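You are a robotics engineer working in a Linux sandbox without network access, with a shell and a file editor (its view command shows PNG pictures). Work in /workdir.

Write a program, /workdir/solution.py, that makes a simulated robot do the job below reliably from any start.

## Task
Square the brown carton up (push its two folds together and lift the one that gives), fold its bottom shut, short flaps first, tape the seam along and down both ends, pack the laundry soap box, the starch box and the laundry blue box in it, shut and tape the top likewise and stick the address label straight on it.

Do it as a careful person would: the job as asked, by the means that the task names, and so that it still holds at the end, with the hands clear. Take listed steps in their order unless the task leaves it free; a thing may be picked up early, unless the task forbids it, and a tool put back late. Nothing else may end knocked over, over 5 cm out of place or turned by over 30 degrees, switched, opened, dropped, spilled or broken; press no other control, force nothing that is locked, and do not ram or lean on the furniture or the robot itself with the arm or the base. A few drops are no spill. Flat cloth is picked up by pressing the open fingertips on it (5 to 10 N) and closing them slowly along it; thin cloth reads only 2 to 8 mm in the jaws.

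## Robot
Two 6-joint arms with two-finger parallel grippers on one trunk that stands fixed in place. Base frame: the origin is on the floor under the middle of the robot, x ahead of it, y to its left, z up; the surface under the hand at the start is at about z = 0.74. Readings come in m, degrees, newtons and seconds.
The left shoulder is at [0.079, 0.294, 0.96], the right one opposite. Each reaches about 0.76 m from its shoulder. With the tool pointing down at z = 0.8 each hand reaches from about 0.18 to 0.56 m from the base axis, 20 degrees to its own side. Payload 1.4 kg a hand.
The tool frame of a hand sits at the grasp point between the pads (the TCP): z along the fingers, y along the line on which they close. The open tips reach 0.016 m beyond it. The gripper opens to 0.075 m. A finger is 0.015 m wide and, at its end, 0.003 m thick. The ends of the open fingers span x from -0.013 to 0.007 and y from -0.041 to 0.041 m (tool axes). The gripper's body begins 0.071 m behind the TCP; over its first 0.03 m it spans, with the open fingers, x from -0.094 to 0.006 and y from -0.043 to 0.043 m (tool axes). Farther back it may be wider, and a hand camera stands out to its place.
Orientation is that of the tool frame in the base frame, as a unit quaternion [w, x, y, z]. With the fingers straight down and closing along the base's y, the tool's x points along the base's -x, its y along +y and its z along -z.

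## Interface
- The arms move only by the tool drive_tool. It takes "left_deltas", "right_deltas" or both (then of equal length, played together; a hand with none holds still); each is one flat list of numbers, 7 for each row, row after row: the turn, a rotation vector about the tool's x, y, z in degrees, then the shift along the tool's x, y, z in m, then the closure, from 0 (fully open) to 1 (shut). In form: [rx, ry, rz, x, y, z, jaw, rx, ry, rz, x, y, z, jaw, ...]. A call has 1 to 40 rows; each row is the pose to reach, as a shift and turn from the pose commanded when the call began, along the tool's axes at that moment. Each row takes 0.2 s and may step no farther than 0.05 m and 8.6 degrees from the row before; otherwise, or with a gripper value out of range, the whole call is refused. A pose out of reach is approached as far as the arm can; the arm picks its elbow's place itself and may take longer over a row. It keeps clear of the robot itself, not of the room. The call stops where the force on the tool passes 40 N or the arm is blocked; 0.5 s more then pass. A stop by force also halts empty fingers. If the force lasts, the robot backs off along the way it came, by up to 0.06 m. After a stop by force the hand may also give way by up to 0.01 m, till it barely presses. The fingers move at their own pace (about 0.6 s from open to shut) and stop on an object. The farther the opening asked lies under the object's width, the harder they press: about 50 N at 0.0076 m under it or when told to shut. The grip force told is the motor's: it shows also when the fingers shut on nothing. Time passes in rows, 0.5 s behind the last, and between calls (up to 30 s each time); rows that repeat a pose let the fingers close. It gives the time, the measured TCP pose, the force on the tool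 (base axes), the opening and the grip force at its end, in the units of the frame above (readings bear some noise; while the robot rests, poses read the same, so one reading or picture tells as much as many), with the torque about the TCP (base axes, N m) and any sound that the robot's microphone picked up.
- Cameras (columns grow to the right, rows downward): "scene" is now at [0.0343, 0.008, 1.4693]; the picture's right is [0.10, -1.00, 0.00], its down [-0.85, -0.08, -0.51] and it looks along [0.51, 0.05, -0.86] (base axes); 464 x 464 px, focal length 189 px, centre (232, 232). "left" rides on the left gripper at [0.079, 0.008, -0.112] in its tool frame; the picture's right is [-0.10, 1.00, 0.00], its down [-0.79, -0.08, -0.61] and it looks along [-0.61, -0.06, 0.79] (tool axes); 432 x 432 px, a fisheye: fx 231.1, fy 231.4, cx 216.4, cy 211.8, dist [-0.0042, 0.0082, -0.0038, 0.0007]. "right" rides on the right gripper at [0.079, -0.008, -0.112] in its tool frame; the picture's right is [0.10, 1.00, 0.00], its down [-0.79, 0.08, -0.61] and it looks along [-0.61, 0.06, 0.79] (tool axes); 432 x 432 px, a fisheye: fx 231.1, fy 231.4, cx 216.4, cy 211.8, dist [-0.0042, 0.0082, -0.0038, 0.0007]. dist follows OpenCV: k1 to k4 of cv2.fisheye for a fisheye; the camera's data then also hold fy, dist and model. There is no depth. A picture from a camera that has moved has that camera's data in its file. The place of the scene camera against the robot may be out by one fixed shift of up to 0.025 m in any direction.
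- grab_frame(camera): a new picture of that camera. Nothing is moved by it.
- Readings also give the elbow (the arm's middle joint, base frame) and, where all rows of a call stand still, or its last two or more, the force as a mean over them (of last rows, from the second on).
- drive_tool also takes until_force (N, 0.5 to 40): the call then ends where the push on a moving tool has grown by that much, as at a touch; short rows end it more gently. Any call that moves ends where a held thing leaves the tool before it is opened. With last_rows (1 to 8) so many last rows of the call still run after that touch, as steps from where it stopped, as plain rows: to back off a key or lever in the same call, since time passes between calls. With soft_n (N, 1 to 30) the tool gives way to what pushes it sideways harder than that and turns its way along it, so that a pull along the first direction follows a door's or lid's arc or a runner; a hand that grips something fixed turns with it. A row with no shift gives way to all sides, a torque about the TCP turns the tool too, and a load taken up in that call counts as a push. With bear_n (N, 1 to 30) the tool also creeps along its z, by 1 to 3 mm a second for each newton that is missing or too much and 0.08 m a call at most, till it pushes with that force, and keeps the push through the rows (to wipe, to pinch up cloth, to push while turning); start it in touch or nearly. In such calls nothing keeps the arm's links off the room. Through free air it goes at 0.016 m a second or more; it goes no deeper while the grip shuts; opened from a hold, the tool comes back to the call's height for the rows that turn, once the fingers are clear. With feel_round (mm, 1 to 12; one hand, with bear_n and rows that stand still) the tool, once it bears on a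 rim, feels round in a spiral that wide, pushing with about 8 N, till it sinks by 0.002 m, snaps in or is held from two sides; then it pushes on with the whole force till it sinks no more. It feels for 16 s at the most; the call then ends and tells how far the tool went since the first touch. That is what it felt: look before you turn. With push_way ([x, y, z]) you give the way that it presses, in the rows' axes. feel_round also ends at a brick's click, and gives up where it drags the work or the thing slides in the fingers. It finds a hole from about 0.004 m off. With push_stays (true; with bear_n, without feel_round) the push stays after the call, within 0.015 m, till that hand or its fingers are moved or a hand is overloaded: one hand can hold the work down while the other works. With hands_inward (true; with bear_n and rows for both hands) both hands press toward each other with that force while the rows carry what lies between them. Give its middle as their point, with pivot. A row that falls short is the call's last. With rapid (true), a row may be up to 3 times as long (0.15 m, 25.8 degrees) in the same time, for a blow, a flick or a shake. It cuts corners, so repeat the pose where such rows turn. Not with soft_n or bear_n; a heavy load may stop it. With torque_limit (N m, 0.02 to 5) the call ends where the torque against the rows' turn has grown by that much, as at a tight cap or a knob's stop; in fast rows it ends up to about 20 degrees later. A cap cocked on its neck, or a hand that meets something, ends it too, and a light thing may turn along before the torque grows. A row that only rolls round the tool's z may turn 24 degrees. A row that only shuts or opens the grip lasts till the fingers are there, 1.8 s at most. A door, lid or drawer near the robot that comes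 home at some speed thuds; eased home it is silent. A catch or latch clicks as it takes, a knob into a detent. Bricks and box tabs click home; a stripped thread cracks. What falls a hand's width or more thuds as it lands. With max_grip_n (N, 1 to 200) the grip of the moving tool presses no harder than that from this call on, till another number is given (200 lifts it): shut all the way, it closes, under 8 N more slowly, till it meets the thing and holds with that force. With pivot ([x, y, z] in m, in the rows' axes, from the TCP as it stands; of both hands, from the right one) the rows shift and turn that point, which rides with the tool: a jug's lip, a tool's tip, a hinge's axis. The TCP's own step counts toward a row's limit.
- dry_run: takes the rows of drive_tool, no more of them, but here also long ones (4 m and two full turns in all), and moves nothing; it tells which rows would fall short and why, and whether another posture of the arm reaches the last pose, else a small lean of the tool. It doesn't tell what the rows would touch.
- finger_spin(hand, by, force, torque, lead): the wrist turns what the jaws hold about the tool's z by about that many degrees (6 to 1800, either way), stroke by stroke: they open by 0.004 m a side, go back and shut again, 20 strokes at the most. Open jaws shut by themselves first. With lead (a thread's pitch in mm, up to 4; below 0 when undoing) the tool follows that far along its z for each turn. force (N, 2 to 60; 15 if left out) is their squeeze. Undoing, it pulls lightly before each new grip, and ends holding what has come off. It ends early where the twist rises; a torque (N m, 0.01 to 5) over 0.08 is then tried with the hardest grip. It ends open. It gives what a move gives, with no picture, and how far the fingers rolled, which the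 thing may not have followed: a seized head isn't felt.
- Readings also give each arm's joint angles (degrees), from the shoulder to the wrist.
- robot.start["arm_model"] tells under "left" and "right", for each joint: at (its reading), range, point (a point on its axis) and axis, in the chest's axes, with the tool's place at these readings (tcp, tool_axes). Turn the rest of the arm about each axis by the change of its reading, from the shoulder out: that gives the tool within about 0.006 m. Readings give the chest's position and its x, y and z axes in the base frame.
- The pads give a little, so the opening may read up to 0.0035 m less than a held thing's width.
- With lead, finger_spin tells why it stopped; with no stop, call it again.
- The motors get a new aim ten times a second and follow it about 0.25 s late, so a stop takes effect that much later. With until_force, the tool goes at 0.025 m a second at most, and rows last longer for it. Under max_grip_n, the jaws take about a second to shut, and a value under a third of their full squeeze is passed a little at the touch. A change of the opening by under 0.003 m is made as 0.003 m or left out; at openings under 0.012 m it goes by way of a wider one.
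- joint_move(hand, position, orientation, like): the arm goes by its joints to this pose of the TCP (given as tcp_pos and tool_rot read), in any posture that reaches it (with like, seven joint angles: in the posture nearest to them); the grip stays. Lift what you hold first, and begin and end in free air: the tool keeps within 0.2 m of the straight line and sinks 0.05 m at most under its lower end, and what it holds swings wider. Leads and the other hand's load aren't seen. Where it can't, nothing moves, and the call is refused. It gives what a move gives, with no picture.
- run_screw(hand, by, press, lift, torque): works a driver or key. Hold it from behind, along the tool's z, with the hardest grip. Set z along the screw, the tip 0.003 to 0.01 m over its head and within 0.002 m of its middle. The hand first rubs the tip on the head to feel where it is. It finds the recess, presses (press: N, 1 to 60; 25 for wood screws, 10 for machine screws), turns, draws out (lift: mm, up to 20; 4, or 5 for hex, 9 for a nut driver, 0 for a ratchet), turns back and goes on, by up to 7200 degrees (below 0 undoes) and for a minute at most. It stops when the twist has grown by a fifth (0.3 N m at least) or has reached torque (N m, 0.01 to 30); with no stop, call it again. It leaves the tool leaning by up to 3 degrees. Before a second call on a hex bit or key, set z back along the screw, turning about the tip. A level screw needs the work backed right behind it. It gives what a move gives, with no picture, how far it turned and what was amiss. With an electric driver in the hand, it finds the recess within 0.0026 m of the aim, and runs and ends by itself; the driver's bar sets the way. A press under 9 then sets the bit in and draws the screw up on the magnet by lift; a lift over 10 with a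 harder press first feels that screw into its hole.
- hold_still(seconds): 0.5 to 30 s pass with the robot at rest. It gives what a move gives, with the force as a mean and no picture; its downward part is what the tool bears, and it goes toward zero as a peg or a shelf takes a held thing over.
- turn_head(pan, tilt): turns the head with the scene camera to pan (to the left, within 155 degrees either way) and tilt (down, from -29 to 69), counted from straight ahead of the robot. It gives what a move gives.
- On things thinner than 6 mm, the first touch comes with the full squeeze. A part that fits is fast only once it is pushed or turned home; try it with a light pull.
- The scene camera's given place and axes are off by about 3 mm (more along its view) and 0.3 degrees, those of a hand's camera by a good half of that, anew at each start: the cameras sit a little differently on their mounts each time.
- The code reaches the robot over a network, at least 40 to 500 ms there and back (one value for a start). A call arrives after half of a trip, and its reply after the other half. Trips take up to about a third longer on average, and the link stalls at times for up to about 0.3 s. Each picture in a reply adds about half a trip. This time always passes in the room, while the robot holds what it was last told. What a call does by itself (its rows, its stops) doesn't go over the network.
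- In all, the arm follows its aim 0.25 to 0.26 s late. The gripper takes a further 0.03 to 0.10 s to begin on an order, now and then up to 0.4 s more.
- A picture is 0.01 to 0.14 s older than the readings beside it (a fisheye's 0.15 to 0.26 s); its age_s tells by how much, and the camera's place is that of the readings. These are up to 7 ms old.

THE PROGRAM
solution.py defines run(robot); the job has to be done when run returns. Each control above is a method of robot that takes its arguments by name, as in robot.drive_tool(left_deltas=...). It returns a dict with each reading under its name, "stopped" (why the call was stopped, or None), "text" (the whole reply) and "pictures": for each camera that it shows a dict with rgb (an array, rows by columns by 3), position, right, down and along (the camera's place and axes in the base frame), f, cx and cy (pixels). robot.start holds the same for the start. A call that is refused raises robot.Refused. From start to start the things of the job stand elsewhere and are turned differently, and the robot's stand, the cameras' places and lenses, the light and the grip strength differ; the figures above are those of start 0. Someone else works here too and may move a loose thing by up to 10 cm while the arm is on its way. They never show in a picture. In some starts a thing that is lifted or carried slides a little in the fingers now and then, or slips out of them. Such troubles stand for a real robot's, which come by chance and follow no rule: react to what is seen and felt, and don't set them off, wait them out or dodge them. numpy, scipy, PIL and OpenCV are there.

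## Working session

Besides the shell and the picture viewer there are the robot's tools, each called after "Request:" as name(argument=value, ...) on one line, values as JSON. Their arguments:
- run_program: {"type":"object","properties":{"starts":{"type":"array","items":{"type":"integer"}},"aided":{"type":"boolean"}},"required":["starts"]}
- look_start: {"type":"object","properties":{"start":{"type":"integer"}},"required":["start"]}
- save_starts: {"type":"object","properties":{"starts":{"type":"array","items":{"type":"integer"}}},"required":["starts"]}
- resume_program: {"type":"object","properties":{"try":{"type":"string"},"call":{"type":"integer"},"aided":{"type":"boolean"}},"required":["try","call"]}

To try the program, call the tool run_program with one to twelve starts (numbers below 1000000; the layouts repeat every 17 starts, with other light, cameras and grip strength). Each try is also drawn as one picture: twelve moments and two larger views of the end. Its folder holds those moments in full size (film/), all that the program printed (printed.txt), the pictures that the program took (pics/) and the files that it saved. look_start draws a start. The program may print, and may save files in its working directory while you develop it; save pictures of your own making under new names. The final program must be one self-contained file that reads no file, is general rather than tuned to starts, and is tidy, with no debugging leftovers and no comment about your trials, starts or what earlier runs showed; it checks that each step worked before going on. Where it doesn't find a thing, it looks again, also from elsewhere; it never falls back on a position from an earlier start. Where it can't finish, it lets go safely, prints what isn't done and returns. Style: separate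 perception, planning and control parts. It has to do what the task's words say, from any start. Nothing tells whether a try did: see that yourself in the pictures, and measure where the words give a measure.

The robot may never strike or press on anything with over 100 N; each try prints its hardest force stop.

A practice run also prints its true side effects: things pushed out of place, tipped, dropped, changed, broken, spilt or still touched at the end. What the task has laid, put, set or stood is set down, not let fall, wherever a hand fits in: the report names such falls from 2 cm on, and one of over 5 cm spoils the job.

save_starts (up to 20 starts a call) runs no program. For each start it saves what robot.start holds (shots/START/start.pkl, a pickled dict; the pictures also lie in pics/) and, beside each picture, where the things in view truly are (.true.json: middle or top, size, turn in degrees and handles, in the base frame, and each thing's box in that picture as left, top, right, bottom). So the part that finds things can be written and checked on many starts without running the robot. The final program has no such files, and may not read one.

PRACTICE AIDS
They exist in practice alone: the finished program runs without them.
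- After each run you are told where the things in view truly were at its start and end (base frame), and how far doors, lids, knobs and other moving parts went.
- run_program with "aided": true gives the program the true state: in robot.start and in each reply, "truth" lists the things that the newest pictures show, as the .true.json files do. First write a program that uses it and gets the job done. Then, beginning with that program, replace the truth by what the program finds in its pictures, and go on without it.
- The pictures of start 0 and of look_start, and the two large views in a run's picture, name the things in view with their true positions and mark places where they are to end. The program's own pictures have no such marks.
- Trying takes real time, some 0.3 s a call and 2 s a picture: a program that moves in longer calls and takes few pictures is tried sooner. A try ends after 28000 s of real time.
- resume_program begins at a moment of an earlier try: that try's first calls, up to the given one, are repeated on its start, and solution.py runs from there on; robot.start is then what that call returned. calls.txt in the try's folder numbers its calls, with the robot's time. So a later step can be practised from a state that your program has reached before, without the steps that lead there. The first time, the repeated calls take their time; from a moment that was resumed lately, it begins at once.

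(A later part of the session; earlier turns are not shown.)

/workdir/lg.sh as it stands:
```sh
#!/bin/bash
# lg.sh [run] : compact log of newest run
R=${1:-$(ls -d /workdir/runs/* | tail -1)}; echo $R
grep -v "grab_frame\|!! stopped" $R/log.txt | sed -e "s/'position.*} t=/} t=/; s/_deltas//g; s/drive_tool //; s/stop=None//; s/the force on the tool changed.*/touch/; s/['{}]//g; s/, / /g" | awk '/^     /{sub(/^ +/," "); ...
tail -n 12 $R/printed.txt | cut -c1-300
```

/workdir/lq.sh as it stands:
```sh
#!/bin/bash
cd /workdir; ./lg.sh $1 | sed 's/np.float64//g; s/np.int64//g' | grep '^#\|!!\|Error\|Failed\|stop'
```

```bash
cd /workdir; cat src/20_control.py src/30_planning.py src/dev.py
```

```text
# ============================================================================
# Control
# ============================================================================

ROW_TIME, MAX_ROWS = 0.2, 40
FULL_OPENING = 0.075
OPEN, SHUT = 0.0, 1.0


class StepFailed(Exception):
    pass


def jaw_for(opening):
    return float(np.clip(1 - opening / FULL_OPENING, 0, 1))


class Arms:
    """Moves the hands through poses of the base frame and keeps the newest readings."""

    def __init__(self, robot):
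        self.robot = robot
        self.reading = robot.start
        self.error = {hand: ArmError(hand) for hand in HANDS}
        self.aim = {hand: self.read_pose(hand) for hand in HANDS}
        self.jaw = {hand: SHUT if self.reading[hand + "_grip_force"] > 5 else jaw_for(self.opening(hand)) for hand in HANDS}

    def read_pose(self, hand):
        return Pose.from_quaternion(self.reading[hand + "_tcp_pos"], self.reading[hand + "_tool_rot"])

    def pose(self, hand):
        """Where the hand stands."""
        return self.error[hand].true(self.read_pose(hand))

    def goal(self, hand):
        """Where the hand was last sent."""
        return self.error[hand].true(self.aim[hand])

    def rest(self, hand):
        """In free air: counts further moves from where the hand has come to rest."""
        self.aim[hand] = self.read_pose(hand)

    def force(self, hand):
        return np.array(self.reading[hand + "_force"])

    def opening(self, hand):
        return self.reading[hand + "_opening"]

    def joints(self, hand):
        return np.delete(self.reading[hand + "_joint angles"], 2)

    def play(self, rows, **options):
        """Plays rows {hand: [(pose, jaw), ...]}; returns why it was stopped, or None."""
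        count = len(next(iter(rows.values())))
        for first in range(0, count, MAX_ROWS):
            deltas = {}
            for hand, steps in rows.items():
                back = self.aim[hand].inv()
                flat = []
                for pose, jaw in steps[first:first + MAX_ROWS]:
                    step = back * pose
                    flat += [*rotvec(step.R), *step.p, jaw]
                deltas[hand + "_deltas"] = [round(float(v), 5) for v in flat]
            self.reading = self.robot.drive_tool(**deltas, **options)
            stopped = self.reading["stopped"] or ("out of reach" if "out of reach" in self.reading["text"] else None)
            for hand, steps in rows.items():
                self.aim[hand], self.jaw[hand] = steps[first:first + MAX_ROWS][-1]
                if stopped or "bear_n" in options or "soft_n" in options:
                    self.aim[hand] = self.read_pose(hand)
            if stopped:
                return stopped
        return None

    def follow(self, paths, speed=0.15, spin=40.0, **options):
        """Moves hands together along {hand: [pose or (pose, jaw), ...]}, in straight pieces."""
        rows = {hand: [] for hand in paths}
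        at = {hand: (self.aim[hand], self.jaw[hand]) for hand in paths}
        for stops in zip(*paths.values()):
            goals = {hand: stop if isinstance(stop, tuple) else (stop, at[hand][1]) for hand, stop in zip(paths, stops)}
            goals = {hand: (self.error[hand].read(pose), jaw) for hand, (pose, jaw) in goals.items()}
            gaps = np.array([at[hand][0].gap(goals[hand][0]) for hand in paths]).max(axis=0)
            count = max(1, int(np.ceil(max(gaps[0] / speed, gaps[1] / spin) / ROW_TIME - 1e-6)))
            for hand in paths:
                (a, jaw_a), (b, jaw_b) = at[hand], goals[hand]
                rows[hand] += [(a.toward(b, t), jaw_a + t * (jaw_b - jaw_a)) for t in np.arange(1, count + 1) / count]
            at = goals
        return self.play(rows, **options)

    def move(self, hand, *stops, **options):
        return self.follow({hand: list(stops)}, **options)

    def shift(self, hand, d, **options):
        return self.move(hand, self.goal(hand).shifted(d), **options)

    def grip(self, hand, jaw, **options):
        return self.play({hand: [(self.aim[hand], jaw)]}, **options)

    def balls(self, hand):
        return arm_balls(hand, solve_arm(hand, self.pose(hand))[0], hand_balls(self.opening(hand)))

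    def travel(self, hand, pose, blocks, jaw=None, load=None, speed=0.22):
        """Takes a hand to a pose through free air, clear of the blocks and of the other arm."""
        jaw = self.jaw[hand] if jaw is None else jaw
        on_tool = np.vstack([hand_balls(self.opening(hand)), hand_balls(FULL_OPENING * (1 - jaw)) if load is None else load])
        other = self.balls(HANDS[hand == "left"])
        (start, _), (goal, margin) = solve_arm(hand, self.goal(hand)), solve_arm(hand, pose)
        way = margin > 0 and find_way(start, goal, lambda joints: clearance(arm_balls(hand, joints, on_tool), blocks, other))
        if not way:
            raise StepFailed(f"the {hand} hand finds no clear way")
        postures = np.vstack([joint_line(a, b, 2.0)[1:] for a, b in zip(way, way[1:])])
        poses = [self.goal(hand)] + [arm_links(hand, joints)[1] for joints in postures]
        steps = np.array([a.gap(b) for a, b in zip(poses, poses[1:])])
        elapsed = np.r_[0, np.cumsum(np.maximum(steps[:, 0] / speed, steps[:, 1] / 38.0))]
        progress = np.linspace(0, 1, 2 + int(elapsed[-1] / ROW_TIME))[1:]
        places = np.interp(progress * elapsed[-1], elapsed, np.arange(len(poses)))
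        rows = [poses[min(int(at), len(poses) - 2)].toward(poses[min(int(at) + 1, len(poses) - 1)], at - min(int(at), len(poses) - 2)) for at in places]
        rows = [(self.error[hand].read(row), self.jaw[hand] + t * (jaw - self.jaw[hand])) for row, t in zip(rows, progress)]
        if self.play({hand: rows}):
            raise StepFailed(f"the {hand} hand was stopped on its way")

    def wait(self, seconds):
        self.reading = self.robot.hold_still(seconds=seconds)

    def look(self, camera):
        return View(self.robot.grab_frame(camera=camera)["pictures"][camera])


# ============================================================================
# Planning
# ============================================================================

def hand_balls(opening):
    """Balls (x, y, z, radius in tool axes) that cover a hand; those of the fingertips come first."""
    balls = []
    for z, back, thickness in ((0.0145, -0.007, 0.003), (0.002, -0.018, 0.006), (-0.011, -0.03, 0.009), (-0.024, -0.043, 0.013),
                               (-0.037, -0.057, 0.017), (-0.049, -0.076, 0.021), (-0.061, -0.094, 0.024)):
        for x in np.linspace(0.008 - thickness / 2, back + thickness / 2, 2 + int(-back / 0.024)):
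            balls += [(x, side * (opening + thickness) / 2, z, thickness / 2 + 0.001) for side in (-1, 1)]
    balls += [(x, y, -0.083, 0.014) for x in np.linspace(-0.082, -0.006, 4) for y in np.linspace(-0.032, 0.032, 4)]
    balls += [(-0.078, 0, -0.1, 0.018)] + [(-0.042, 0, z, 0.031) for z in np.linspace(-0.11, -0.19, 4)]
    balls += [(x, 0, -0.12, 0.010) for x in (0.0, 0.02, 0.04, 0.06)] + [(0.086, 0, -0.121, 0.024)]
    return np.array(balls)


def carried(pose, balls):
    return np.column_stack([pose(balls[:, :3]), balls[:, 3]])


def arm_balls(hand, joints, on_tool):
    """Balls that cover an arm, with the balls `on_tool` riding on its tool."""
    (shoulder, elbow, knuckle, wrist), tool = arm_links(hand, joints)
    across = np.cross(Z, heading(-SIDE[hand] * joints[0]))
    crank = elbow + 0.06 * rot(across, FOREARM_CRANK - 90) @ unit(knuckle - elbow)
    outward = np.cross(unit(wrist - knuckle), across)
    links = [np.linspace([*(shoulder + elbow) / 2, 0.05], [*elbow, 0.07], 3), np.linspace([*crank, 0.06], [*knuckle, 0.048], 7),
             [[*wrist + 0.072 * outward, 0.055], [*wrist + 0.04 * outward, 0.045], [*(wrist + knuckle) / 2 + 0.04 * outward, 0.045]]]
    return np.vstack([carried(tool, on_tool), *links])


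def clearance(balls, blocks=(), others=None):
    """Least gap between the balls and the blocks or other balls."""
    gaps = [np.min(block.distance(balls[:, :3]) - balls[:, 3]) for block in blocks]
    if others is not None:
        gaps.append(np.min(cdist(balls[:, :3], others[:, :3]) - balls[:, 3:] - others[:, 3]))
    return float(min(gaps, default=1.0))


def joint_line(a, b, step=4.0):
    return np.linspace(a, b, 2 + int(np.abs(b - a).max() / step))


def find_way(start, goal, gap_at, wanted=0.03):
    """Joint postures from start to goal that keep `wanted` clear, or as clear as the ends are."""
    ends = [(start, gap_at(start)), (goal, gap_at(goal))]

    def clear(a, b):
        line = joint_line(a, b)
        for joints in line[np.argsort(np.abs(np.linspace(-1, 1, len(line))))]:
            needed = min([wanted] + [gap - 0.003 + 0.001 * np.abs(joints - end).max() for end, gap in ends])
            if gap_at(joints) < needed:
                return False
        return True

    if clear(start, goal):
        return [start, goal]
    random = np.random.default_rng(0)
    trees = [[[start]], [[goal]]]
    for attempt in range(400):
        own, other = trees[attempt % 2], trees[1 - attempt % 2]
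        branch = own[random.integers(len(own))]
        toward = (other[0][0] - branch[-1]) * random.uniform(0, 0.6)
        via = branch[-1] + toward + random.normal(vec(0, -10, -8, 0, 0, 0), min(8 + attempt / 6, 30))
        via = np.clip(via, JOINT_LOW + 5, JOINT_HIGH - 5)
        if not clear(branch[-1], via):
            continue
        own.append(branch + [via])
        nearest = min(other, key=lambda way: np.abs(way[-1] - via).max())
        for rest in (other[0], nearest):
            if clear(via, rest[-1]):
                way = own[-1] + rest[::-1]
                return way[::-1] if attempt % 2 else way
    return None


# ---- development only ----
import pickle, time, os, sys, io, base64, zlib
np.set_printoptions(precision=4, suppress=True, linewidth=200)
class _P(pickle.Pickler):
    def persistent_id(self, o):
        if isinstance(o, Spy): return '@robot'
        if isinstance(o, type) and globals().get(o.__name__) is o and o.__module__ == Pose.__module__: return o.__name__
def freeze(o):
    b = io.BytesIO(); _P(b, 2).dump(o); return zlib.compress(b.getvalue())
def thaw(b, robot=None):
    u = pickle.Unpickler(io.BytesIO(zlib.decompress(b))); u.persistent_load = lambda n: robot if n == '@robot' else globals()[n]
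    return u.load()
class Spy:
    def __init__(self, robot):
        self.r = robot; self.start = robot.start; self.Refused = robot.Refused; self.n = BASE_CALL; self.arms = None; self.keep = {}
        self.truth = {}; self.note(robot.start); self.f = open('log.txt', 'w'); self.last = robot.start
        os.makedirs('k', exist_ok=True); os.makedirs('s', exist_ok=True)
    def note(self, rep):
        for t in rep.get('truth', []) or []: self.truth[t['name']] = t
        if rep.get('truth'): self.seen = {t['name']: t for t in rep['truth']}
    def attach(self):
        A = self.arms = Arms(self)
        if SAVED: A.aim, A.jaw, self.keep = thaw(base64.b64decode(SAVED), self)
        return A
    def dump(self):
        if self.arms: open(f's/{self.n}', 'wb').write(freeze((self.arms.aim, self.arms.jaw, self.keep)))
    def __getattr__(self, name):
        def call(**kw):
            self.dump()
            self.n += 1
            rep = getattr(self.r, name)(**kw)
            self.note(rep)
            opts = {k: (len(v) // 7 if k.endswith('deltas') else v) for k, v in kw.items()}
            line = f"{self.n} {name} {opts} t={rep.get('time_s')} stop={rep.get('stopped')}"
            for h in HANDS:
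                if h + '_tcp_pos' in rep and (h + '_deltas' in kw or kw.get('hand') == h or name == 'hold_still'):
                    line += f"\n     {h[0].upper()} p={rep[h+'_tcp_pos']} F={rep[h+'_force']} o={rep[h+'_opening']}"
            known = ('time_s', 'left_', 'right_', 'chest', 'head pan', 'left joints allow', 'right joints allow', 'taken')
            extra = [l for l in rep.get('text', '').split('\n') if not l.startswith(known)]
            if extra: line += '\n     !! ' + ' | '.join(extra)
            self.f.write(line + '\n'); self.f.flush()
            if name == 'grab_frame':
                c = kw['camera']
                pic = dict(rep['pictures'][c]); pic['truth'] = rep.get('truth'); pic['reading'] = {k: v for k, v in self.last.items() if k not in ('pictures', 'truth', 'text')}
                pickle.dump(pic, open(f'k/{self.n:03d}_{c}.pkl', 'wb'))
                cv2.imwrite(f'k/{self.n:03d}_{c}.png', np.asarray(pic['rgb'])[..., ::-1])
            elif 'time_s' in rep: self.last = rep
            return rep
        return call
    def say(self, *a):
        s = ' '.join(str(x) for x in a); self.f.write('# ' + s + '\n'); self.f.flush()
    def angles(self):
        return ' '.join(f"{''.join(w[0] for w in n.split()[2:])}={t['now']:.0f}" for n, t in sorted(self.truth.items()) if 'now' in t)
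    def fine(self):
        return ' '.join(f"{''.join(w[0] for w in n.split()[2:])}={t['now']:.1f}" for n, t in sorted(self.truth.items()) if 'now' in t)
    def where(self, name='brown carton'):
        t = self.truth.get(name, {}); return f"{t.get('centre')} yaw={t.get('yaw')} tilt={t.get('tilt')}"
def run(robot):
    S = Spy(robot); A = S.attach()
    try: main(S, A, S.keep)
    finally: S.dump()
```

```bash
cd /workdir; cat exp/common.py
```

```text
def cal0(A):
    A.error['left'].values=vec(0.0154, 0.0009, 0.0015, 0.8532, 0.297, -0.2147, 0.1644, -0.3613, 0.1609, 2.7239, 0.0795, -1.0374, -0.0002, -0.0006, 0.0009, 0.0169, -0.1254, 0.1074)
    A.error['right'].values=vec(-0.0036, 0.0001, 0.0029, 0.3732, 0.0603, -0.8316, -0.6367, 0.028, 0.1129, -0.7261, -1.6167, 3.1362, -0.0014, 0.0019, 0.0027, 0.2626, 0.1264, 0.1504)
def tube(S):
    T=S.truth; l,r=vec(*T['brown carton left wall']['centre']),vec(*T['brown carton right wall']['centre'])
    return (l+r)/2, unit(l-r), vec(*T['brown carton back wall']['axis'])
def hold(h,c,u,phi,a,cam,d=0.104):
    f=unit(np.cross(u,Z)); s=SIDE[h]
    dd=np.cos(np.radians(phi))*f-np.sin(np.radians(phi))*Z
    z=np.cos(np.radians(a))*dd-s*np.sin(np.radians(a))*u
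    R=frame(z,-cam*s*u)
    return Pose(c+s*(d+0.007)*u-0.016*z,R)
def turn(S,A,c0,u,h0,h1,c1=None,F=7,off=0*Z,par=None,opening=0.055):
    par=par or {'left':(58,-1,35),'right':(45,1,10)}
    c1=vec(*(c0 if c1 is None else c1)[:2],0.74+h1); jaw=jaw_for(opening)
    H=lambda h,c,phi,out=0: hold(h,c,u,phi+par[h][2],*par[h][:2],d=0.104+out)
    P=lambda h,c,phi: pressing(h,H(h,c,phi),-SIDE[h]*F*u)
    path=[]
    for t in np.linspace(0,1,10):
        a=np.radians(90*t); c=c0+(c1-c0)*t; c[2]=0.74+h0*np.cos(a)+h1*np.sin(a)+0.02
        path.append((c+rot(u,90*t)@off,90*t))
    path.append((c1+rot(u,90)@off,90))
    S.say('margins',[[int(reach_margin(h,P(h,*s))) for s in path] for h in HANDS])
    for h in HANDS: A.travel(h,H(h,c0+off,0,0.025),room(S)+[Block(Pose(c0,frame(Z,u)),(0.21,2*h1,2*h0))],jaw); A.rest(h)
    for h in HANDS: A.look(h)
    A.follow({h:[H(h,c0+off,0),P(h,c0+off,0)] for h in HANDS},speed=0.04); S.say(S.angles(),tube(S))
    A.look('scene')
    A.follow({h:[P(h,*s) for s in path[:-1]] for h in HANDS},speed=0.08,spin=25); A.look('scene'); S.say(S.angles(),tube(S))
    A.follow({h:[P(h,*path[-1])] for h in HANDS},speed=0.04,spin=25); S.say(S.angles(),tube(S))
    A.follow({h:[H(h,*path[-1]),H(h,*path[-1],0.025),H(h,path[-1][0]+0.04*Z,70,0.05)] for h in HANDS},speed=0.08); A.look('scene'); S.say(S.angles(),tube(S))
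def room(S,skip=()):
    B=[Block(Pose((0.6,0,0.64)),(0.7,2,0.2)),Block(Pose((0,0,1.0)),(0.1,0.1,1.2)),Block(Pose((0,0,0.7)),(0.33,0.8,0.32)),Block(Pose((0.72,-0.18,0.87)),(0.16,0.44,0.27))]
    for n,t in S.truth.items():
        if 'size' in t and 'centre' in t and 'carton' not in n and 'leaflet' not in n and n not in skip: B.append(Block(Pose(t['centre'],rot(Z,t['yaw'])),t['size']))
    return B
def pinch_turn(S,A,h,hinge,u,h1,c1,b0=25,b1=-10):
    f=unit(np.cross(u,Z)); edge=vec(*c1[:2],0.74)-0.074*f
    def plan(cam,skew):
        def H(at,phi,back=0):
            d=np.cos(np.radians(phi))*f-np.sin(np.radians(phi))*Z
            R=frame(d,cam*u); R=rot(R[:,1],skew)@R
            return Pose(at-0.042*d-back*R[:,2],R)
        roll=lambda psi: edge+rot(u,psi)@(-(h1+0.048)*f+0.146*Z)
        return [H(hinge,b0,0.05),H(hinge,b0),H((hinge+roll(50))/2+0.025*Z,25+b0*0.8),H(roll(50)+0.012*Z,50+b0*0.5)]+[H(roll(p),p+b) for p,b in ((55,8),(65,2),(75,b1/2),(83,b1),(90,b1))]
    path=max((plan(c,k) for c in (1,-1) for k in (-30,-15,0,15,30)),key=lambda p:reach_margin(h,*p))
    S.say('margins',[int(reach_margin(h,p)) for p in path])
    A.travel(h,path[0],room(S)+[Block(Pose(hinge+0.048*f-0.072*Z,frame(Z,u)),(0.25,0.24,0.15))],jaw_for(0.06)); A.rest(h); A.look(h)
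    A.move(h,path[1],speed=0.08); A.grip(h,SHUT); S.say(S.angles()); A.look('scene')
    A.move(h,*path[2:4],speed=0.1,spin=30); A.look('scene'); S.say(S.angles(),tube(S))
    A.move(h,*path[4:],speed=0.08); A.look('scene'); S.say(S.angles(),tube(S))
    A.grip(h,jaw_for(0.05)); A.move(h,A.goal(h)*Pose(-0.05*Z)); A.look('scene'); S.say(S.angles(),tube(S))
def short_pose(h,c,u,ang,rho=0.05,off=0):
    s=SIDE[h]; a=np.radians(ang); n=s*u*np.cos(a)+Z*np.sin(a)
    tip=c+s*0.102*u+rho*(-s*u*np.sin(a)+Z*np.cos(a))+(0.002+off)*n
    tilt=np.radians(np.interp(ang,[0,60,135],[42,35,25]))
    R=frame(-s*u*np.sin(tilt)-Z*np.cos(tilt),s*u)
    corner=vec(np.interp(ang,[60,100],[-0.013,0.007]) if ang<100 else 0.007,0,0.016)
    return Pose(tip-R@corner,R)
ROLLER=vec(0.141,-0.050,0)
GRIP=Pose((-0.06,-0.0235,-0.002),rot(Z,3)@rot(Y,-40)@DOWN)
def gun_pose(centre,lean,travel=Y):
    R=rot(np.cross(Z,travel),lean)@np.column_stack([-Z,-travel,np.cross(Z,travel)])
    return Pose(centre-R@ROLLER,R)*GRIP
def take_gun(S,A,K):
    t=S.truth['blue tape gun']; G=K['gun']=Pose(t['centre'],rot(Z,t['yaw']))*GRIP
    A.travel('right',G.shifted(0.06*Z),room(S),OPEN); A.rest('right'); A.look('right'); A.move('right',G,speed=0.06); A.grip('right',SHUT); A.wait(0.5)
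    A.shift('right',0.15*Z,speed=0.08); A.wait(0.5); A.look('right'); S.say(S.truth['blue tape gun'])
GUN_BALLS=np.array([[*GRIP.inv()(vec(x,y,0)),r] for x,y,r in ((0.141,-0.05,0.03),(0.09,-0.03,0.035),(0.033,0.009,0.062),(-0.05,-0.025,0.02),(-0.14,-0.028,0.02))])
def roller(A): return (A.pose('right')*GRIP.inv())(ROLLER)
def gunsay(S,A,tag=''):
    G=A.pose('right')*GRIP.inv(); t=S.truth['blue tape gun']
    S.say(tag,'roller',roller(A),'n',G.R[:,2],'centre',G.p,'true',t['centre'],t['yaw'],t['tilt'])
WN={'left':LEFT,'back':BACK,'right':RIGHT,'front':FRONT}
def carton_from(T,old=None):
    C=Carton(Pose(),90.0 if old is None else old.square)
    if old: C.flaps=dict(old.flaps)
    for n,t in T.items():
        w=n.split()
        if n.startswith('brown carton') and 'now' in t:
            if w[3]=='wall': C.square=180-t['now'] if w[2]=='back' else t['now']
            else: C.flaps[TOP if w[3]=='top' else BOTTOM,WN[w[2]]]=t['now']
    a,b=[],[]
    for n,t in T.items():
        w=n.split()
        if n=='brown carton': a.append(C.wall(FRONT)[0].p); b.append(t['centre'])
        elif n.startswith('brown carton') and 'now' in t:
            if w[3]=='wall': a.append(C.wall(WN[w[2]])[0].p); b.append(t['centre'])
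            else:
                k=(TOP if w[3]=='top' else BOTTOM,WN[w[2]]); a+=[C.flap(*k).pose.p,C.hinge(*k).p]; b+=[t['centre'],t['pivot']]
    a,b=np.array(a),np.array(b)
    if len(a)<4: return old
    R=Rotation.align_vectors(b-b.mean(0),a-a.mean(0))[0].as_matrix()
    C.pose=Pose(b.mean(0)-R@a.mean(0),R); C.res=np.abs(C.pose(a)-b).max(); return C
def see(S,A,K,tag='',cam='scene'):
    A.look(cam); C=K['C']=carton_from(S.seen,K.get('C'))
    S.say(tag,'c',C.pose.p,'x',C.pose.R[:,0].round(2),'z',C.pose.R[:,2].round(2),'sq',C.square,'B',[C.flaps[BOTTOM,w] for w in range(4)],'T',[C.flaps[TOP,w] for w in range(4)]); return C
def pinch(C,end,wall,bend,cam,skew=0,along=0,depth=0.03):
    F=C.hinge(end,wall)*Pose(R=rot(X,-bend))
    return F*Pose((along,0,FLAP-depth),rot(Y,skew)@frame(-Z,cam*X))
def corners(C):
    S=np.array([[x,y,z] for x in(-1,1) for y in(-1,1) for z in(-1,1)])
    return np.vstack([b.pose(S*b.half) for b in C.blocks()])
def placed(C,pose):
    D=Carton(pose,C.square); D.flaps=dict(C.flaps); return D
def standing(place,head,end):
    return Pose(vec(*place[:2],TABLE_Z+(0.12 if end==BOTTOM else 0.05)),frame(end*Z,heading(head)))
def plan_turn(C,goal,end,wall,hand):
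    up=rot(np.cross(end*C.pose.R[:,2],Z),90); axis=np.cross(end*C.pose.R[:,2],Z)
    local=C.pose.inv()(corners(C)); best=None
    for flip in (0,180):
      yaw=wrap(yaw_of(goal.R[:,0])+flip-yaw_of(up@C.pose.R[:,0]))
      if abs(yaw)>125: continue
      for start in (0.0,0.3,0.6):
        way=[]
        for t in np.linspace(0,1,11):
            R=rot(Z,yaw*np.clip((t-start)/(1-start),0,1))@rot(axis,90*min(t/0.8,1))@C.pose.R
            p=C.pose.p+t*(goal.p-C.pose.p); p[2]=TABLE_Z-(local@R.T)[:,2].min()+0.015*min(1,t*5); way.append(placed(C,Pose(p,R)))
        way.append(placed(C,Pose(goal.p,R)))
        for cam in (1,-1):
          for skew in (-20,-10,0,10,20):
            for b1 in ((-25,-10,0),(-35,-10,0),(-35,0,0),(-35,-10,-12)):
              P=[pinch(D,end,wall,b,cam,skew) for D,b in zip(way,np.interp(np.linspace(0,1,12),[0,0.5,1],b1))]
              m=reach_margin(hand,P[0]*Pose(-0.05*Z),*P)
              if best is None or m>best[0]: best=(m,P,(flip,int(yaw),start,cam,skew,b1),way[-1])
    return best
def fold_pose(C,end,wall,angle,R,rho=0.048,off=0,along=0,opening=0):
    F=C.hinge(end,wall)*Pose(R=rot(X,-angle)); n=-F.R[:,1]
    tips=vec([0.007,0,0.016],[-0.013,0,0.016])@R.T
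    w=np.exp(-(tips@n)/0.002); w/=w.sum()
    return Pose(F(vec(along,-CARD/2-off,rho))-w@tips,R)
def take_flap(S,A,h,C,end,wall,P):
    F=C.flap(end,wall).pose; tip=P(0.016*Z); along=F.inv()(tip)[0]
    at=lambda d: Pose(F(vec(along,0,FLAP/2-d))-0.016*P.R[:,2],P.R)
    S.say('take',[int(reach_margin(h,p)) for p in (at(-0.015),at(0.04),P)])
    A.travel(h,at(-0.015),room(S)+C.blocks(),OPEN); A.rest(h); A.move(h,at(0.04),speed=0.08); A.move(h,(P,jaw_for(0.02)),speed=0.04); A.grip(h,SHUT)
    if A.opening(h)<0.0015: raise StepFailed('no flap')
def aiming(head,down,cam):
    z=np.cos(np.radians(down))*heading(head)-np.sin(np.radians(down))*Z
    return frame(z,cam*heading(head+90))

SHUT_BALLS=hand_balls(0)
def tilted(head,fore,side,cam):
    return frame(np.tan(np.radians(fore))*heading(head)+np.tan(np.radians(side))*heading(head+90)-Z,heading(head+180+cam))
def stroke_options(C,end,wall,hand,cands,blocks,angs,rho,along,opening=0):
    out=[]
    for par,R in cands:
        P=[fold_pose(C,end,wall,a,R,rho,0,along) for a in angs]
        sol=[solve_arm(hand,p) for p in P]; m=min(s[1] for s in sol)
        if m<6: continue
        B=np.array([arm_balls(hand,s[0],hand_balls(opening)) for s in sol])
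        g=clearance(B.reshape(-1,4),blocks)
        if g>0: out.append((min(g,m/1000),par,R,B))
    return sorted(out,key=lambda o:-o[0])
def level(head,fore,cam=0):
    return rot(heading(head+90),-fore)@frame(-Z,heading(head+180+cam))
def plan_shorts(C,end,blocks,angs=(0,30,60,90,112),rho=0.052,opening=0.06):
    near,far=sorted(SHORT_WALLS,key=lambda w:C.wall(w)[0].p[0]); head=yaw_of(C.wall(far)[0].p-C.wall(near)[0].p)
    B=blocks+C.blocks()[:4]+[C.flap(end,w) for w in LONG_WALLS]; res=[]
    for off in (0,0.008):
        al=lambda w: off*np.sign(C.hinge(end,w).R[:,0]@heading(head-90))
        L=stroke_options(C,end,near,'left',[((p,q,c),rot(level(head,p)[:,0],q)@level(head,p,c)) for p in (25,35,45,50,55,60) for q in (0,) for c in (0,180)],B,angs,rho,0,opening)
        R=stroke_options(C,end,far,'right',[((p,q,c),tilted(head,p,q,c)) for p in (5,15,25,35,45) for q in (-15,0,8,15) for c in (45,70,90,110)],B,angs,rho,al(far))
        for l in L[:25]:
            for r in R[:25]:
                g=min(clearance(a,(),b) for a,b in zip(l[3],r[3]))
                res.append((round(min(l[0],r[0],g*0.7),4),off,l[1],r[1],round(l[0],3),round(r[0],3),round(g,3),{'left':(near,l[2],0),'right':(far,r[2],al(far))}))
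    return sorted(res,key=lambda r:-r[0])
def fold_shorts(S,A,K,end):
    C=see(S,A,K); r=plan_shorts(C,end,room(S))[0]; S.say(r[:-1]); G=r[-1]
    P=lambda h,a,off=0: fold_pose(C,end,G[h][0],a,G[h][1],0.052,off,G[h][2])
    for h,j in (('right',SHUT),('left',jaw_for(0.06))):
        A.travel(h,P(h,0,0.03),room(S)+C.blocks(),j); A.rest(h)
    def go(*angs):
        if A.follow({h:[P(h,a) for a in angs] for h in HANDS},speed=0.04): raise StepFailed('stop')
        S.say(angs,S.angles())
        if S.truth['brown carton left wall']['now']<60: raise StepFailed('collapse')
    go(0,15); go(30,45); go(60,75); see(S,A,K); go(90); go(100,112); see(S,A,K); go(100,90,75,60); see(S,A,K)
    A.follow({h:[A.goal(h)*Pose(-0.07*Z)] for h in HANDS}); A.wait(3); return see(S,A,K)
FINGERS=np.array([[x,s*t,z] for s in (-1,1) for x,t,z in ((0.007,0.003,0.015),(-0.006,0.003,0.015),(0.008,0.014,-0.034),(-0.053,0.014,-0.034))])
def ramp(H,R):
    """tip (tool axes) and slope of the side of the shut fingers that faces the hinge frame's inside"""
    q=(FINGERS@R.T@H.R)[:,1:]; tips=FINGERS[:,2]>0
    best=None
    for i in np.flatnonzero(tips):
        d=q[~tips]-q[i]; b=np.degrees(np.arctan2(d[:,1],d[:,0])).min()
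        n=vec(np.sin(np.radians(b)),-np.cos(np.radians(b)))
        if best is None or ((q[tips]-q[i])@n).max()<best[0]: best=(((q[tips]-q[i])@n).max(),b)
    return best[1]
def stroke_pose(C,end,wall,angle,R,along=0,lap=0.024):
    H=C.hinge(end,wall); slope=min(ramp(H,R),90-angle); a,g=np.radians([angle,slope])
    edge=FLAP*vec(0,np.sin(a),np.cos(a))+CARD/2*vec(0,-np.cos(a),np.sin(a))
    tip=H(edge-lap*vec(0,np.cos(g),np.sin(g))+along*X); n=H.R@vec(0,np.sin(g),-np.cos(g))
    tips=FINGERS[FINGERS[:,2]>0]@R.T; w=np.exp(tips@n/0.002); w/=w.sum()
    return Pose(tip-w@tips,R)
def crease_moment(wall,angle): return (0.55 if wall in SHORT_WALLS else 0.8)*np.radians(0.384*angle+4.7)
def stroke_path(C,end,wall,R,along,angles):
    out=[]; turn=stroke_pose(C,end,wall,52,R,along,0.019); H=C.hinge(end,wall)
    tip=H.inv()(turn(vec(-0.006,0,0.015)))
    for a in angles:
        out.append(stroke_pose(C,end,wall,a,R,along,0.019) if a<=52 else turn.shifted(Z*np.interp(a,[52,70,130],[0,0.016-tip[2],0.002-tip[1]*np.tan(np.radians(40))-tip[2]])))
    return out
def others(C,end,wall): return [b for b,k in zip(C.blocks(),[0]*4+list(C.flaps)) if k!=(end,wall) and not (k and k[1] in SHORT_WALLS and C.flaps[k]>50)]
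def judge(h,P,B,balls):
    m=reach_margin(h,*P)
    return (m,-1) if m<5 else (m,clearance(np.vstack([carried(p,balls) for p in P]),B))
def plan_stroke(C,end,wall,blocks,last,hands=HANDS):
    H=C.hinge(end,wall); head=yaw_of(H.R[:,1]); out=[]; B=blocks+others(C,end,wall)
    for h in hands:
      for cam in (0,15,-15,30,-30,45,-45,60,-60):
        for side in (-32,-24,-16,-8,0,8,16,24,32):
          fore=min(range(-50,0,2),key=lambda f:abs(ramp(H,tilted(head,f,side,cam))-19)); R=tilted(head,fore,side,cam)
          for along in (-0.03,-0.015,0,0.015,0.03):
            m,g=judge(h,stroke_path(C,end,wall,R,along,(0,50,last)),B,SHUT_BALLS[8:])
            out.append((round(min(g,0.02)+min(m,15)/1500-abs(along)/10,4),h,(fore,side,cam),int(m),round(g,3),along,(R,along)))
            if m<0: break
    return sorted(out,key=lambda o:-o[0])
def brief(S): return ' '.join(x for x in S.angles().split() if S.end+'f' in x or 'lw' in x)+' '+S.where()[:22]
def stroke(S,A,K,end,wall,last,hands=HANDS,err=0*Z):
    S.end='bt'[end==TOP]
    C=K['C']; r=plan_stroke(C,end,wall,room(S),last,hands)[0]; S.say(r[:-1]); h=r[1]
    F=lambda a: 1.0+crease_moment(wall,max(a,12))/(np.interp(a,[55,70],[0.072,0.04])*np.sin(np.radians(max(a,12))))
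    Q=lambda a: stroke_path(C,end,wall,*r[-1],[a])[0].shifted(err)
    P=lambda a: pressing(h,Q(a),-F(a)*Z)
    A.travel(h,Q(0).shifted(0.025*Z),room(S)+C.blocks(),SHUT); A.rest(h); fix=0*Z
    for angs,speed in (((0,10,20,30,41,52),0.04),((70,),0.015),((85,),0.015),((last,),0.015)):
        if A.move(h,*[P(a).shifted(fix) for a in angs],speed=speed): raise StepFailed('stop')
        off=A.pose(h).p-Q(angs[-1]).p; fix=fix-0.7*off*(angs[-1]>60)
        S.say(angs[-1],'off',off.round(3),brief(S))
    A.move(h,Q(52).shifted(0.02*Z),Q(52).shifted(0.06*Z)); A.rest(h); return see(S,A,K)
def straddle_pose(C,end,wall,cam,skew,along,u,depth):
    return C.hinge(end,wall)*Pose((along,u,-depth),rot(Y,skew)@frame(-Z,cam*X))*Pose(-0.015*Z)
def plan_straddle(C,end,wall,blocks,hands=HANDS):
    B=blocks+[C.flap(end,w) for w in LONG_WALLS]; out=[]
    for h in hands:
      for cam in (1,-1):
        for skew in (-30,-20,-10,0,10,20,30):
          for along in (-0.04,-0.03,-0.02,-0.01,0,0.01,0.02,0.03,0.04):
            m,g=judge(h,[straddle_pose(C,end,wall,cam,skew,along,0.018,d) for d in (-0.065,0,0.036)],B,hand_balls(0.064))
            out.append((round(min(g,0.02)+min(m,15)/1500-abs(along)/10,4),h,int(m),round(g,3),(cam,skew,along)))
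    return sorted(out,key=lambda o:-o[0])
def overbend(S,A,K,end,wall,hands=HANDS):
    S.end='bt'[end==TOP]
    C=K['C']; r=plan_straddle(C,end,wall,room(S),hands)[0]; S.say(r); h=r[1]
    Q=lambda u,d: straddle_pose(C,end,wall,*r[-1],u,d)
    A.travel(h,Q(0.018,-0.065),room(S)+C.blocks(),jaw_for(0.064)); A.rest(h)
    A.move(h,Q(0.018,-0.03),pressing(h,Q(0.018,0),-7*Z),pressing(h,Q(0.02,0.018),-8*Z),speed=0.05); S.say('in',brief(S))
    A.move(h,(pressing(h,Q(0.014,0.036),-8*Z),jaw_for(0.044)),speed=0.04); S.say('deep',brief(S))
    A.move(h,(pressing(h,Q(0.007,0.036),-6*Z),jaw_for(0.028)),speed=0.02,max_grip_n=25); A.wait(2); S.say('squeezed',brief(S))
    A.move(h,(Q(0.018,0.01),jaw_for(0.06)),Q(0.018,-0.065),speed=0.08,max_grip_n=200); A.rest(h); return see(S,A,K)
def relocate(S,A,K,end,place,head,h='right'):
    C=K['C']; goal=placed(C,C.pose.turned(rot(Z,wrap(head-yaw_of(C.pose.R[:,0]),180))).shifted(vec(*place,C.pose.p[2])-C.pose.p))
    m,w,cam,skew=max((reach_margin(h,*[pinch(D,end,w,C.flaps[end,w],cam,skew).shifted(z*Z) for D in (C,goal) for z in (0,0.045)])-abs(skew)/3,w,cam,skew) for w in LONG_WALLS for cam in (1,-1) for skew in (-20,0,20))
    S.say('relocate',m,w,cam,skew); take_flap(S,A,h,C,end,w,pinch(C,end,w,C.flaps[end,w],cam,skew))
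    A.move(h,pinch(goal,end,w,C.flaps[end,w],cam,skew),speed=0.08,spin=30); A.grip(h,jaw_for(0.03)); A.move(h,A.goal(h)*Pose(-0.06*Z)); return see(S,A,K)
def plan_hold(C,end,wall,hand,blocks,others):
    B=blocks+[b for b,k in zip(C.blocks(),[0]*4+list(C.flaps)) if k!=(end,wall)]; out=[]
    for cam in (1,-1):
      for skew in (-45,-30,-15,0,15,30,45):
        for along in ((-0.03,0,0.03) if wall in SHORT_WALLS else (-0.06,0,0.06)):
          for bend in (0,-10,-20):
            P=pinch(C,end,wall,C.flaps[end,wall]+bend,cam,skew,along,0.02)
            sol=[solve_arm(hand,p) for p in (P,P*Pose(-0.05*Z))]; m=min(s[1] for s in sol)
            if m<5: continue
            b=arm_balls(hand,sol[0][0],hand_balls(0.004)); g=clearance(arm_balls(hand,sol[0][0],hand_balls(0.05)),B); o=clearance(b,(),others)
            out.append((round(min(g,0.015)+min(m,15)/1000+min(o,0.03)+bend/4000,4),(cam,skew,along,bend),int(m),round(g,3),round(o,3),P))
    return sorted(out,key=lambda o:-o[0])
def plan_held_stroke(C,end,wall,held,blocks,last,hand='right'):
    res=[]
    for r in plan_stroke(C,end,wall,blocks,last,(hand,))[:12]:
        others=np.vstack([arm_balls(hand,solve_arm(hand,stroke_pose(C,end,wall,a,r[-1]))[0],SHUT_BALLS) for a in (0,45,90,last)])
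        q=plan_hold(C,end,held,HANDS[hand=='left'],blocks,others)
        if q: res.append((r[0]+q[0][0],r,q[0]))
    return max(res,key=lambda o:o[0])[1:]
def held_stroke(S,A,K,end,wall,held,last,F0=7):
    C=K['C']; r,q=plan_held_stroke(C,end,wall,held,room(S),last); S.say(r[1:-1],q[1:-1]); h,R=r[1],r[-1]
    take_flap(S,A,'left',C,end,held,q[-1]); C=see(S,A,K)
    F=lambda a: np.interp(a,[0,20,45,120],[F0,F0,F0*0.7,F0*0.7])
    P=lambda a: pressing(h,stroke_pose(C,end,wall,a,R),-F(a)*Z)
    A.travel(h,stroke_pose(C,end,wall,0,R).shifted(0.025*Z),room(S)+C.blocks(),SHUT); A.rest(h)
    def go(*angs):
        if A.move(h,*[P(a) for a in angs],speed=0.08): raise StepFailed('stop')
        S.say(angs,S.angles(),S.where())
    go(0,10,20,30,45,60); go(75,90); go(105,120,last); A.wait(3); see(S,A,K)
    A.shift(h,0.12*Z); A.rest(h); see(S,A,K); A.wait(3); see(S,A,K)
    A.grip('left',jaw_for(0.03)); A.move('left',A.goal('left')*Pose(-0.06*Z)); return see(S,A,K)
CAMERA_AT=vec(0.079,0,-0.112)
def viewpoint(h,target,az,el,dist,blocks,others=None):
    best=None
    for da in (0,15,-15,30,-30):
      for de in (0,12,-12):
        for dd in (0,0.06):
          for roll in (0,40,-40,80,-80):
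            sight=-(np.cos(np.radians(el+de))*heading(az+da)+np.sin(np.radians(el+de))*Z)
            R=frame(sight,-Z+0.01*heading(az))@rot(Z,180+roll)@rot(Y,12)
            P=Pose(target-(dist+dd)*sight-R@CAMERA_AT,R); j,m=solve_arm(h,P)
            for Pq in (P,):
              if m<6: continue
              g=clearance(arm_balls(h,j,hand_balls(0.075)),blocks,others)
              s=min(g,0.03)*1000+min(m,12)-abs(da)/4-abs(de)/3-dd*80-abs(roll)/40
              if best is None or s>best[0]: best=(s,P,(da,de,dd,roll,int(m),round(g,3)))
    return best
```

View /workdir/start0/pics/000_scene.png

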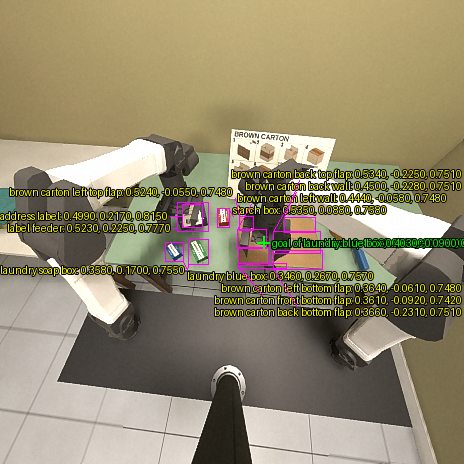

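```bash
cd /workdir; ls runs; ls runs/036_start0 runs/036_start0/k runs/036_start0/film; cat exp/e28.py exp/e11.py; cat runs/036_start0/printed.txt | tail -20
```

```text
002_start12
003_start12
004_start12
005_start0
006_start0
006_start12
006_start9
007_start0
008_start0
009_start0
010_start0
011_start0
012_start0
013_start0
014_start0
015_start0
016_start0
017_start0
018_start0
019_start0
020_start0
021_start0
022_start0
023_start0
024_start0
025_start0
026_start0
027_start0
028_start0
029_start0
030_start0
031_start0
032_start0
033_start0
034_start0
035_start0
036_start0
037_start0
038_start0
runs/036_start0:
calls.txt
film
film.png
k
log.txt
pics
printed.txt
s
solution.py

runs/036_start0/film:
00_95s.png
01_95s.png
02_95s.png
03_95s.png
04_95s.png
05_101s.png
06_101s.png
07_107s.png
08_107s.png
09_114s.png
10_114s.png
11_117s.png

runs/036_start0/k:
072_scene.pkl
072_scene.png
077_left.pkl
077_left.png
079_left.pkl
079_left.png
081_left.pkl
081_left.png
083_left.pkl
083_left.png
085_left.pkl
085_left.png
087_left.pkl
087_left.png
089_left.pkl
089_left.png
091_left.pkl
091_left.png
093_left.pkl
093_left.png
def main(S,A,K):
    cal0(A); S.end='b'; C=see(S,A,K); end,wall,h=BOTTOM,RIGHT,'right'
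    v=viewpoint('left',C.hinge(end,wall).p,110,30,0.3,room(S)+C.blocks()); S.say(v[2]); A.travel('left',v[1],room(S)+C.blocks())
    r=plan_stroke(C,end,wall,room(S),103,(h,))[0]
    Q=lambda a: stroke_path(C,end,wall,*r[-1],[a])[0]
    F=lambda a: 1.0+crease_moment(wall,max(a,12))/(np.interp(a,[70,85],[0.072,0.05])*np.sin(np.radians(max(a,12))))
    P=lambda a: pressing(h,Q(a),-F(a)*Z)
    A.travel(h,Q(0).shifted(0.025*Z),room(S)+C.blocks(),SHUT); A.rest(h)
    A.move(h,*[P(a) for a in (0,10,20,30,45)],speed=0.06)
    for a in (55,62,68,74,80,86,92,98,104):
        A.move(h,P(a),speed=0.06); A.look('left'); D=carton_from(S.truth,C); H=D.hinge(end,wall)
        tip=H.inv()(A.pose(h)(vec([-0.006,0,0.015],[-0.053,0,-0.034])))
        S.say(a,brief(S),'tip',tip[0].round(3),'slope',int(np.degrees(np.arctan2(*(tip[1]-tip[0])[:0:-1]))),'lag',(A.pose(h).p-A.goal(h).p).round(3),A.force(h))
def main(S,A,K):
    L,R0=K['L'],K['R0']; d=vec(-0.03,-0.09,0)
    def arc(th,F):
        t=np.radians(th); at=vec(0,0.14*(1-np.cos(t)),0.14*np.sin(t))
        return pressing('right',R0.shifted(at-0.003*Y+d),F)
    A.shift('left',0.012*Z); A.follow({h:[A.goal(h).shifted(d)] for h in HANDS},speed=0.06); S.say(S.fine(),S.where())
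    A.move('right',arc(92,vec(0,3,-8)),speed=0.04,spin=10); S.say(S.fine(),S.where())
    L=L.shifted(d+0.012*Z)
    A.move('left',L.shifted(vec(0,0.01,0.01)),L.shifted(vec(0,0.04,0.07)),L.shifted(vec(-0.05,0.15,0.2)),speed=0.08); S.say(S.fine(),S.where())
    A.move('right',*[arc(th,F) for th,F in ((100,vec(0,2,-8)),(110,vec(0,1,-7)),(120,vec(0,0,-6)),(130,vec(0,0,-5)),(136,vec(0,0,-4)))],speed=0.06,spin=10); S.say(S.fine(),S.where())
    A.move('right',*[arc(th,vec(0,0,-2)) for th in (130,120,110,100)],arc(90,0*Z),arc(90,0*Z).shifted(vec(0,-0.05,0.05)),speed=0.06); A.look('scene'); S.say(S.fine(),S.where())
    cal0(A)
    c,u,ax=tube(S); u=unit(u*[1,1,0])
    turn(S,A,c,u,0.074,0.119,off=0.01*Z)
```

```bash
cd /workdir; grep -n -A8 "^def stroke_path" runs/036_start0/solution.py; grep -n -A14 "^def plan_stroke" runs/036_start0/solution.py | head -20; ./lq.sh runs/036_start0 | cut -c1-250; ./lq.sh runs/038_start0 | cut -c1-250; python3 -c "import mujoco" ; nproc; cat lib.py
```

```text
776:def stroke_path(C,end,wall,R,along,angles):
777-    return [stroke_pose(C,end,wall,a,R,along,np.interp(a,[0,45,90],[0.036,0.028,0.022])) for a in angles]
778-def others(C,end,wall): return [b for b,k in zip(C.blocks(),[0]*4+list(C.flaps)) if k!=(end,wall) and not (k and k[1] in SHORT_WALLS and C.flaps[k]>50)]
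779-def judge(h,P,B,balls):
780-    m=reach_margin(h,*P)
781-    return (m,-1) if m<5 else (m,clearance(np.vstack([carried(p,balls) for p in P]),B))
782-def plan_stroke(C,end,wall,blocks,last,hands=HANDS):
783-    H=C.hinge(end,wall); head=yaw_of(H.R[:,1]); out=[]; B=blocks+others(C,end,wall)
784-    for h in hands:
782:def plan_stroke(C,end,wall,blocks,last,hands=HANDS):
783-    H=C.hinge(end,wall); head=yaw_of(H.R[:,1]); out=[]; B=blocks+others(C,end,wall)
784-    for h in hands:
785-      for cam in (0,15,-15,30,-30,45,-45,60,-60):
786-        for side in (-32,-24,-16,-8,0,8,16,24,32):
787-          fore=min(range(-50,0,2),key=lambda f:abs(ramp(H,tilted(head,f,side,cam))-17)); R=tilted(head,fore,side,cam)
788-          for along in (-0.03,-0.015,0,0.015,0.03):
789-            m,g=judge(h,stroke_path(C,end,wall,R,along,(0,50,last)),B,SHUT_BALLS[8:])
790-            out.append((round(min(g,0.02)+min(m,15)/1500-abs(along)/10,4),h,(fore,side,cam),int(m),round(g,3),along,(R,along)))
791-            if m<0: break
792-    return sorted(out,key=lambda o:-o[0])
793-def brief(S): return ' '.join(x for x in S.angles().split() if S.end+'f' in x or 'lw' in x)+' '+S.where()[:22]
794-def stroke(S,A,K,end,wall,last,hands=HANDS,err=0*Z):
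795-    S.end='bt'[end==TOP]
796-    C=K['C']; r=plan_stroke(C,end,wall,room(S),last,hands)[0]; S.say(r[:-1]); h=r[1]
#  c [ 0.4557 -0.202   0.859 ] x [ 0.58 -0.81  0.  ] z [ 0.  0. -1.] sq 85.2 B [0.0 -7.5 -0.0 0.1] T [0.0 0.0 0.2 0.0]
# (0 0 0 80 32 0.111)
# 55 bbf=-8 fbf=0 lbf=0 lw=86 rbf=56 [0.52 -0.163 0.859]  tip [-0.023  0.028  0.03 ] slope 20 lag [-0.003  0.008  0.005] [-4.8  1.2  2. ]
# 62 bbf=-8 fbf=0 lbf=0 lw=86 rbf=62 [0.521 -0.164 0.859] tip [-0.023  0.032  0.023] slope 20 lag [-0.004  0.008  0.005] [-0.4  1.3  2.8]
# 68 bbf=-8 fbf=0 lbf=0 lw=86 rbf=68 [0.522 -0.166 0.859] tip [-0.023  0.035  0.016] slope 20 lag [-0.003  0.008  0.005] [0.  0.5 4.2]
# 74 bbf=-8 fbf=0 lbf=0 lw=86 rbf=72 [0.522 -0.166 0.859] tip [-0.024  0.036  0.013] slope 19 lag [-0.004  0.011  0.009] [-1.5  2.5  6. ]
# 80 bbf=-9 fbf=0 lbf=0 lw=86 rbf=76 [0.522 -0.166 0.859] tip [-0.025  0.037  0.01 ] slope 18 lag [-0.004  0.014  0.013] [-1.3  1.2  8.5]
# 86 bbf=-9 fbf=0 lbf=0 lw=87 rbf=90 [0.521 -0.167 0.859] tip [-0.024  0.038  0.002] slope 19 lag [-0.003  0.015  0.012] [-1.   1.3  6.6]
# 92 bbf=-9 fbf=0 lbf=0 lw=87 rbf=104 [0.521 -0.169 0.859] tip [-0.024  0.039 -0.006] slope 20 lag [-0.003  0.014  0.011] [1.6 0.1 5.3]
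# 98 bbf=-9 fbf=0 lbf=0 lw=87 rbf=112 [0.521 -0.169 0.859] tip [-0.023  0.043 -0.014] slope 20 lag [-0.002  0.012  0.01 ] [-0.9  0.3  5.2]
# 104 bbf=-9 fbf=0 lbf=0 lw=87 rbf=122 [0.521 -0.169 0.859] tip [-0.024  0.044 -0.021] slope 21 lag [-0.001  0.012  0.01 ] [-1.1  1.1  6.7]
#  c [ 0.4557 -0.202   0.859 ] x [ 0.58 -0.81  0.  ] z [ 0.  0. -1.] sq 85.2 B [0.0 -7.5 -0.0 0.1] T [0.0 0.0 0.2 0.0]
# (0.027 right (-24 16 0) 23 0.023 -0.03)
# 52 off [-0.001  0.001 -0.003] bbf=-8 fbf=0 lbf=0 lw=85 rbf=54 [0.519 -0.16 0.861] 
# 70 off [-0.005  0.002 -0.007] bbf=-11 fbf=0 lbf=0 lw=83 rbf=68 [0.528 -0.175 0.859]
# 85 off [-0.004  0.004  0.002] bbf=-11 fbf=0 lbf=0 lw=84 rbf=69 [0.528 -0.175 0.859]
# 100 off [-0.003  0.007  0.01 ] bbf=-12 fbf=0 lbf=0 lw=84 rbf=73 [0.528 -0.175 0.859]
#  c [ 0.4786 -0.2325  0.859 ] x [ 0.6 -0.8  0. ] z [ 0. -0. -1.] sq 82.8 B [0.0 -11.3 39.0 0.1] T [0.0 -0.6 0.2 0.9]
2
import glob,pickle
for f in sorted(glob.glob('/workdir/src/[0-8]*.py')): exec(open(f).read())
np.set_printoptions(precision=4,suppress=True,linewidth=200)
def load(f):
    d=pickle.load(open(f,'rb')); v=View(d); v.truth={t['name']:t for t in d.get('truth') or []}; v.reading=d.get('reading'); v.name=f; return v
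def rectify(v,origin,ax,ay,w,h,res=0.001):
    gx,gy=np.meshgrid(np.arange(-w/2,w/2,res)+res/2,np.arange(-h/2,h/2,res)+res/2)
    P=origin+gx[...,None]*ax+gy[...,None]*ay
    u=v.project(P).astype(np.float32)
    return cv2.remap(v.rgb,u[...,0],u[...,1],cv2.INTER_CUBIC)
def save(name,rgb): cv2.imwrite('/workdir/v/'+name+'.png',np.ascontiguousarray(rgb[...,::-1]))
def grid(ims,cols):
    H=max(i.shape[0] for i in ims);W=max(i.shape[1] for i in ims)
    ims=[np.pad(i,((0,H-i.shape[0]),(0,W-i.shape[1]),(0,0))) for i in ims]
    while len(ims)%cols: ims.append(ims[0]*0)
    return np.vstack([np.hstack(ims[i:i+cols]) for i in range(0,len(ims),cols)])
```

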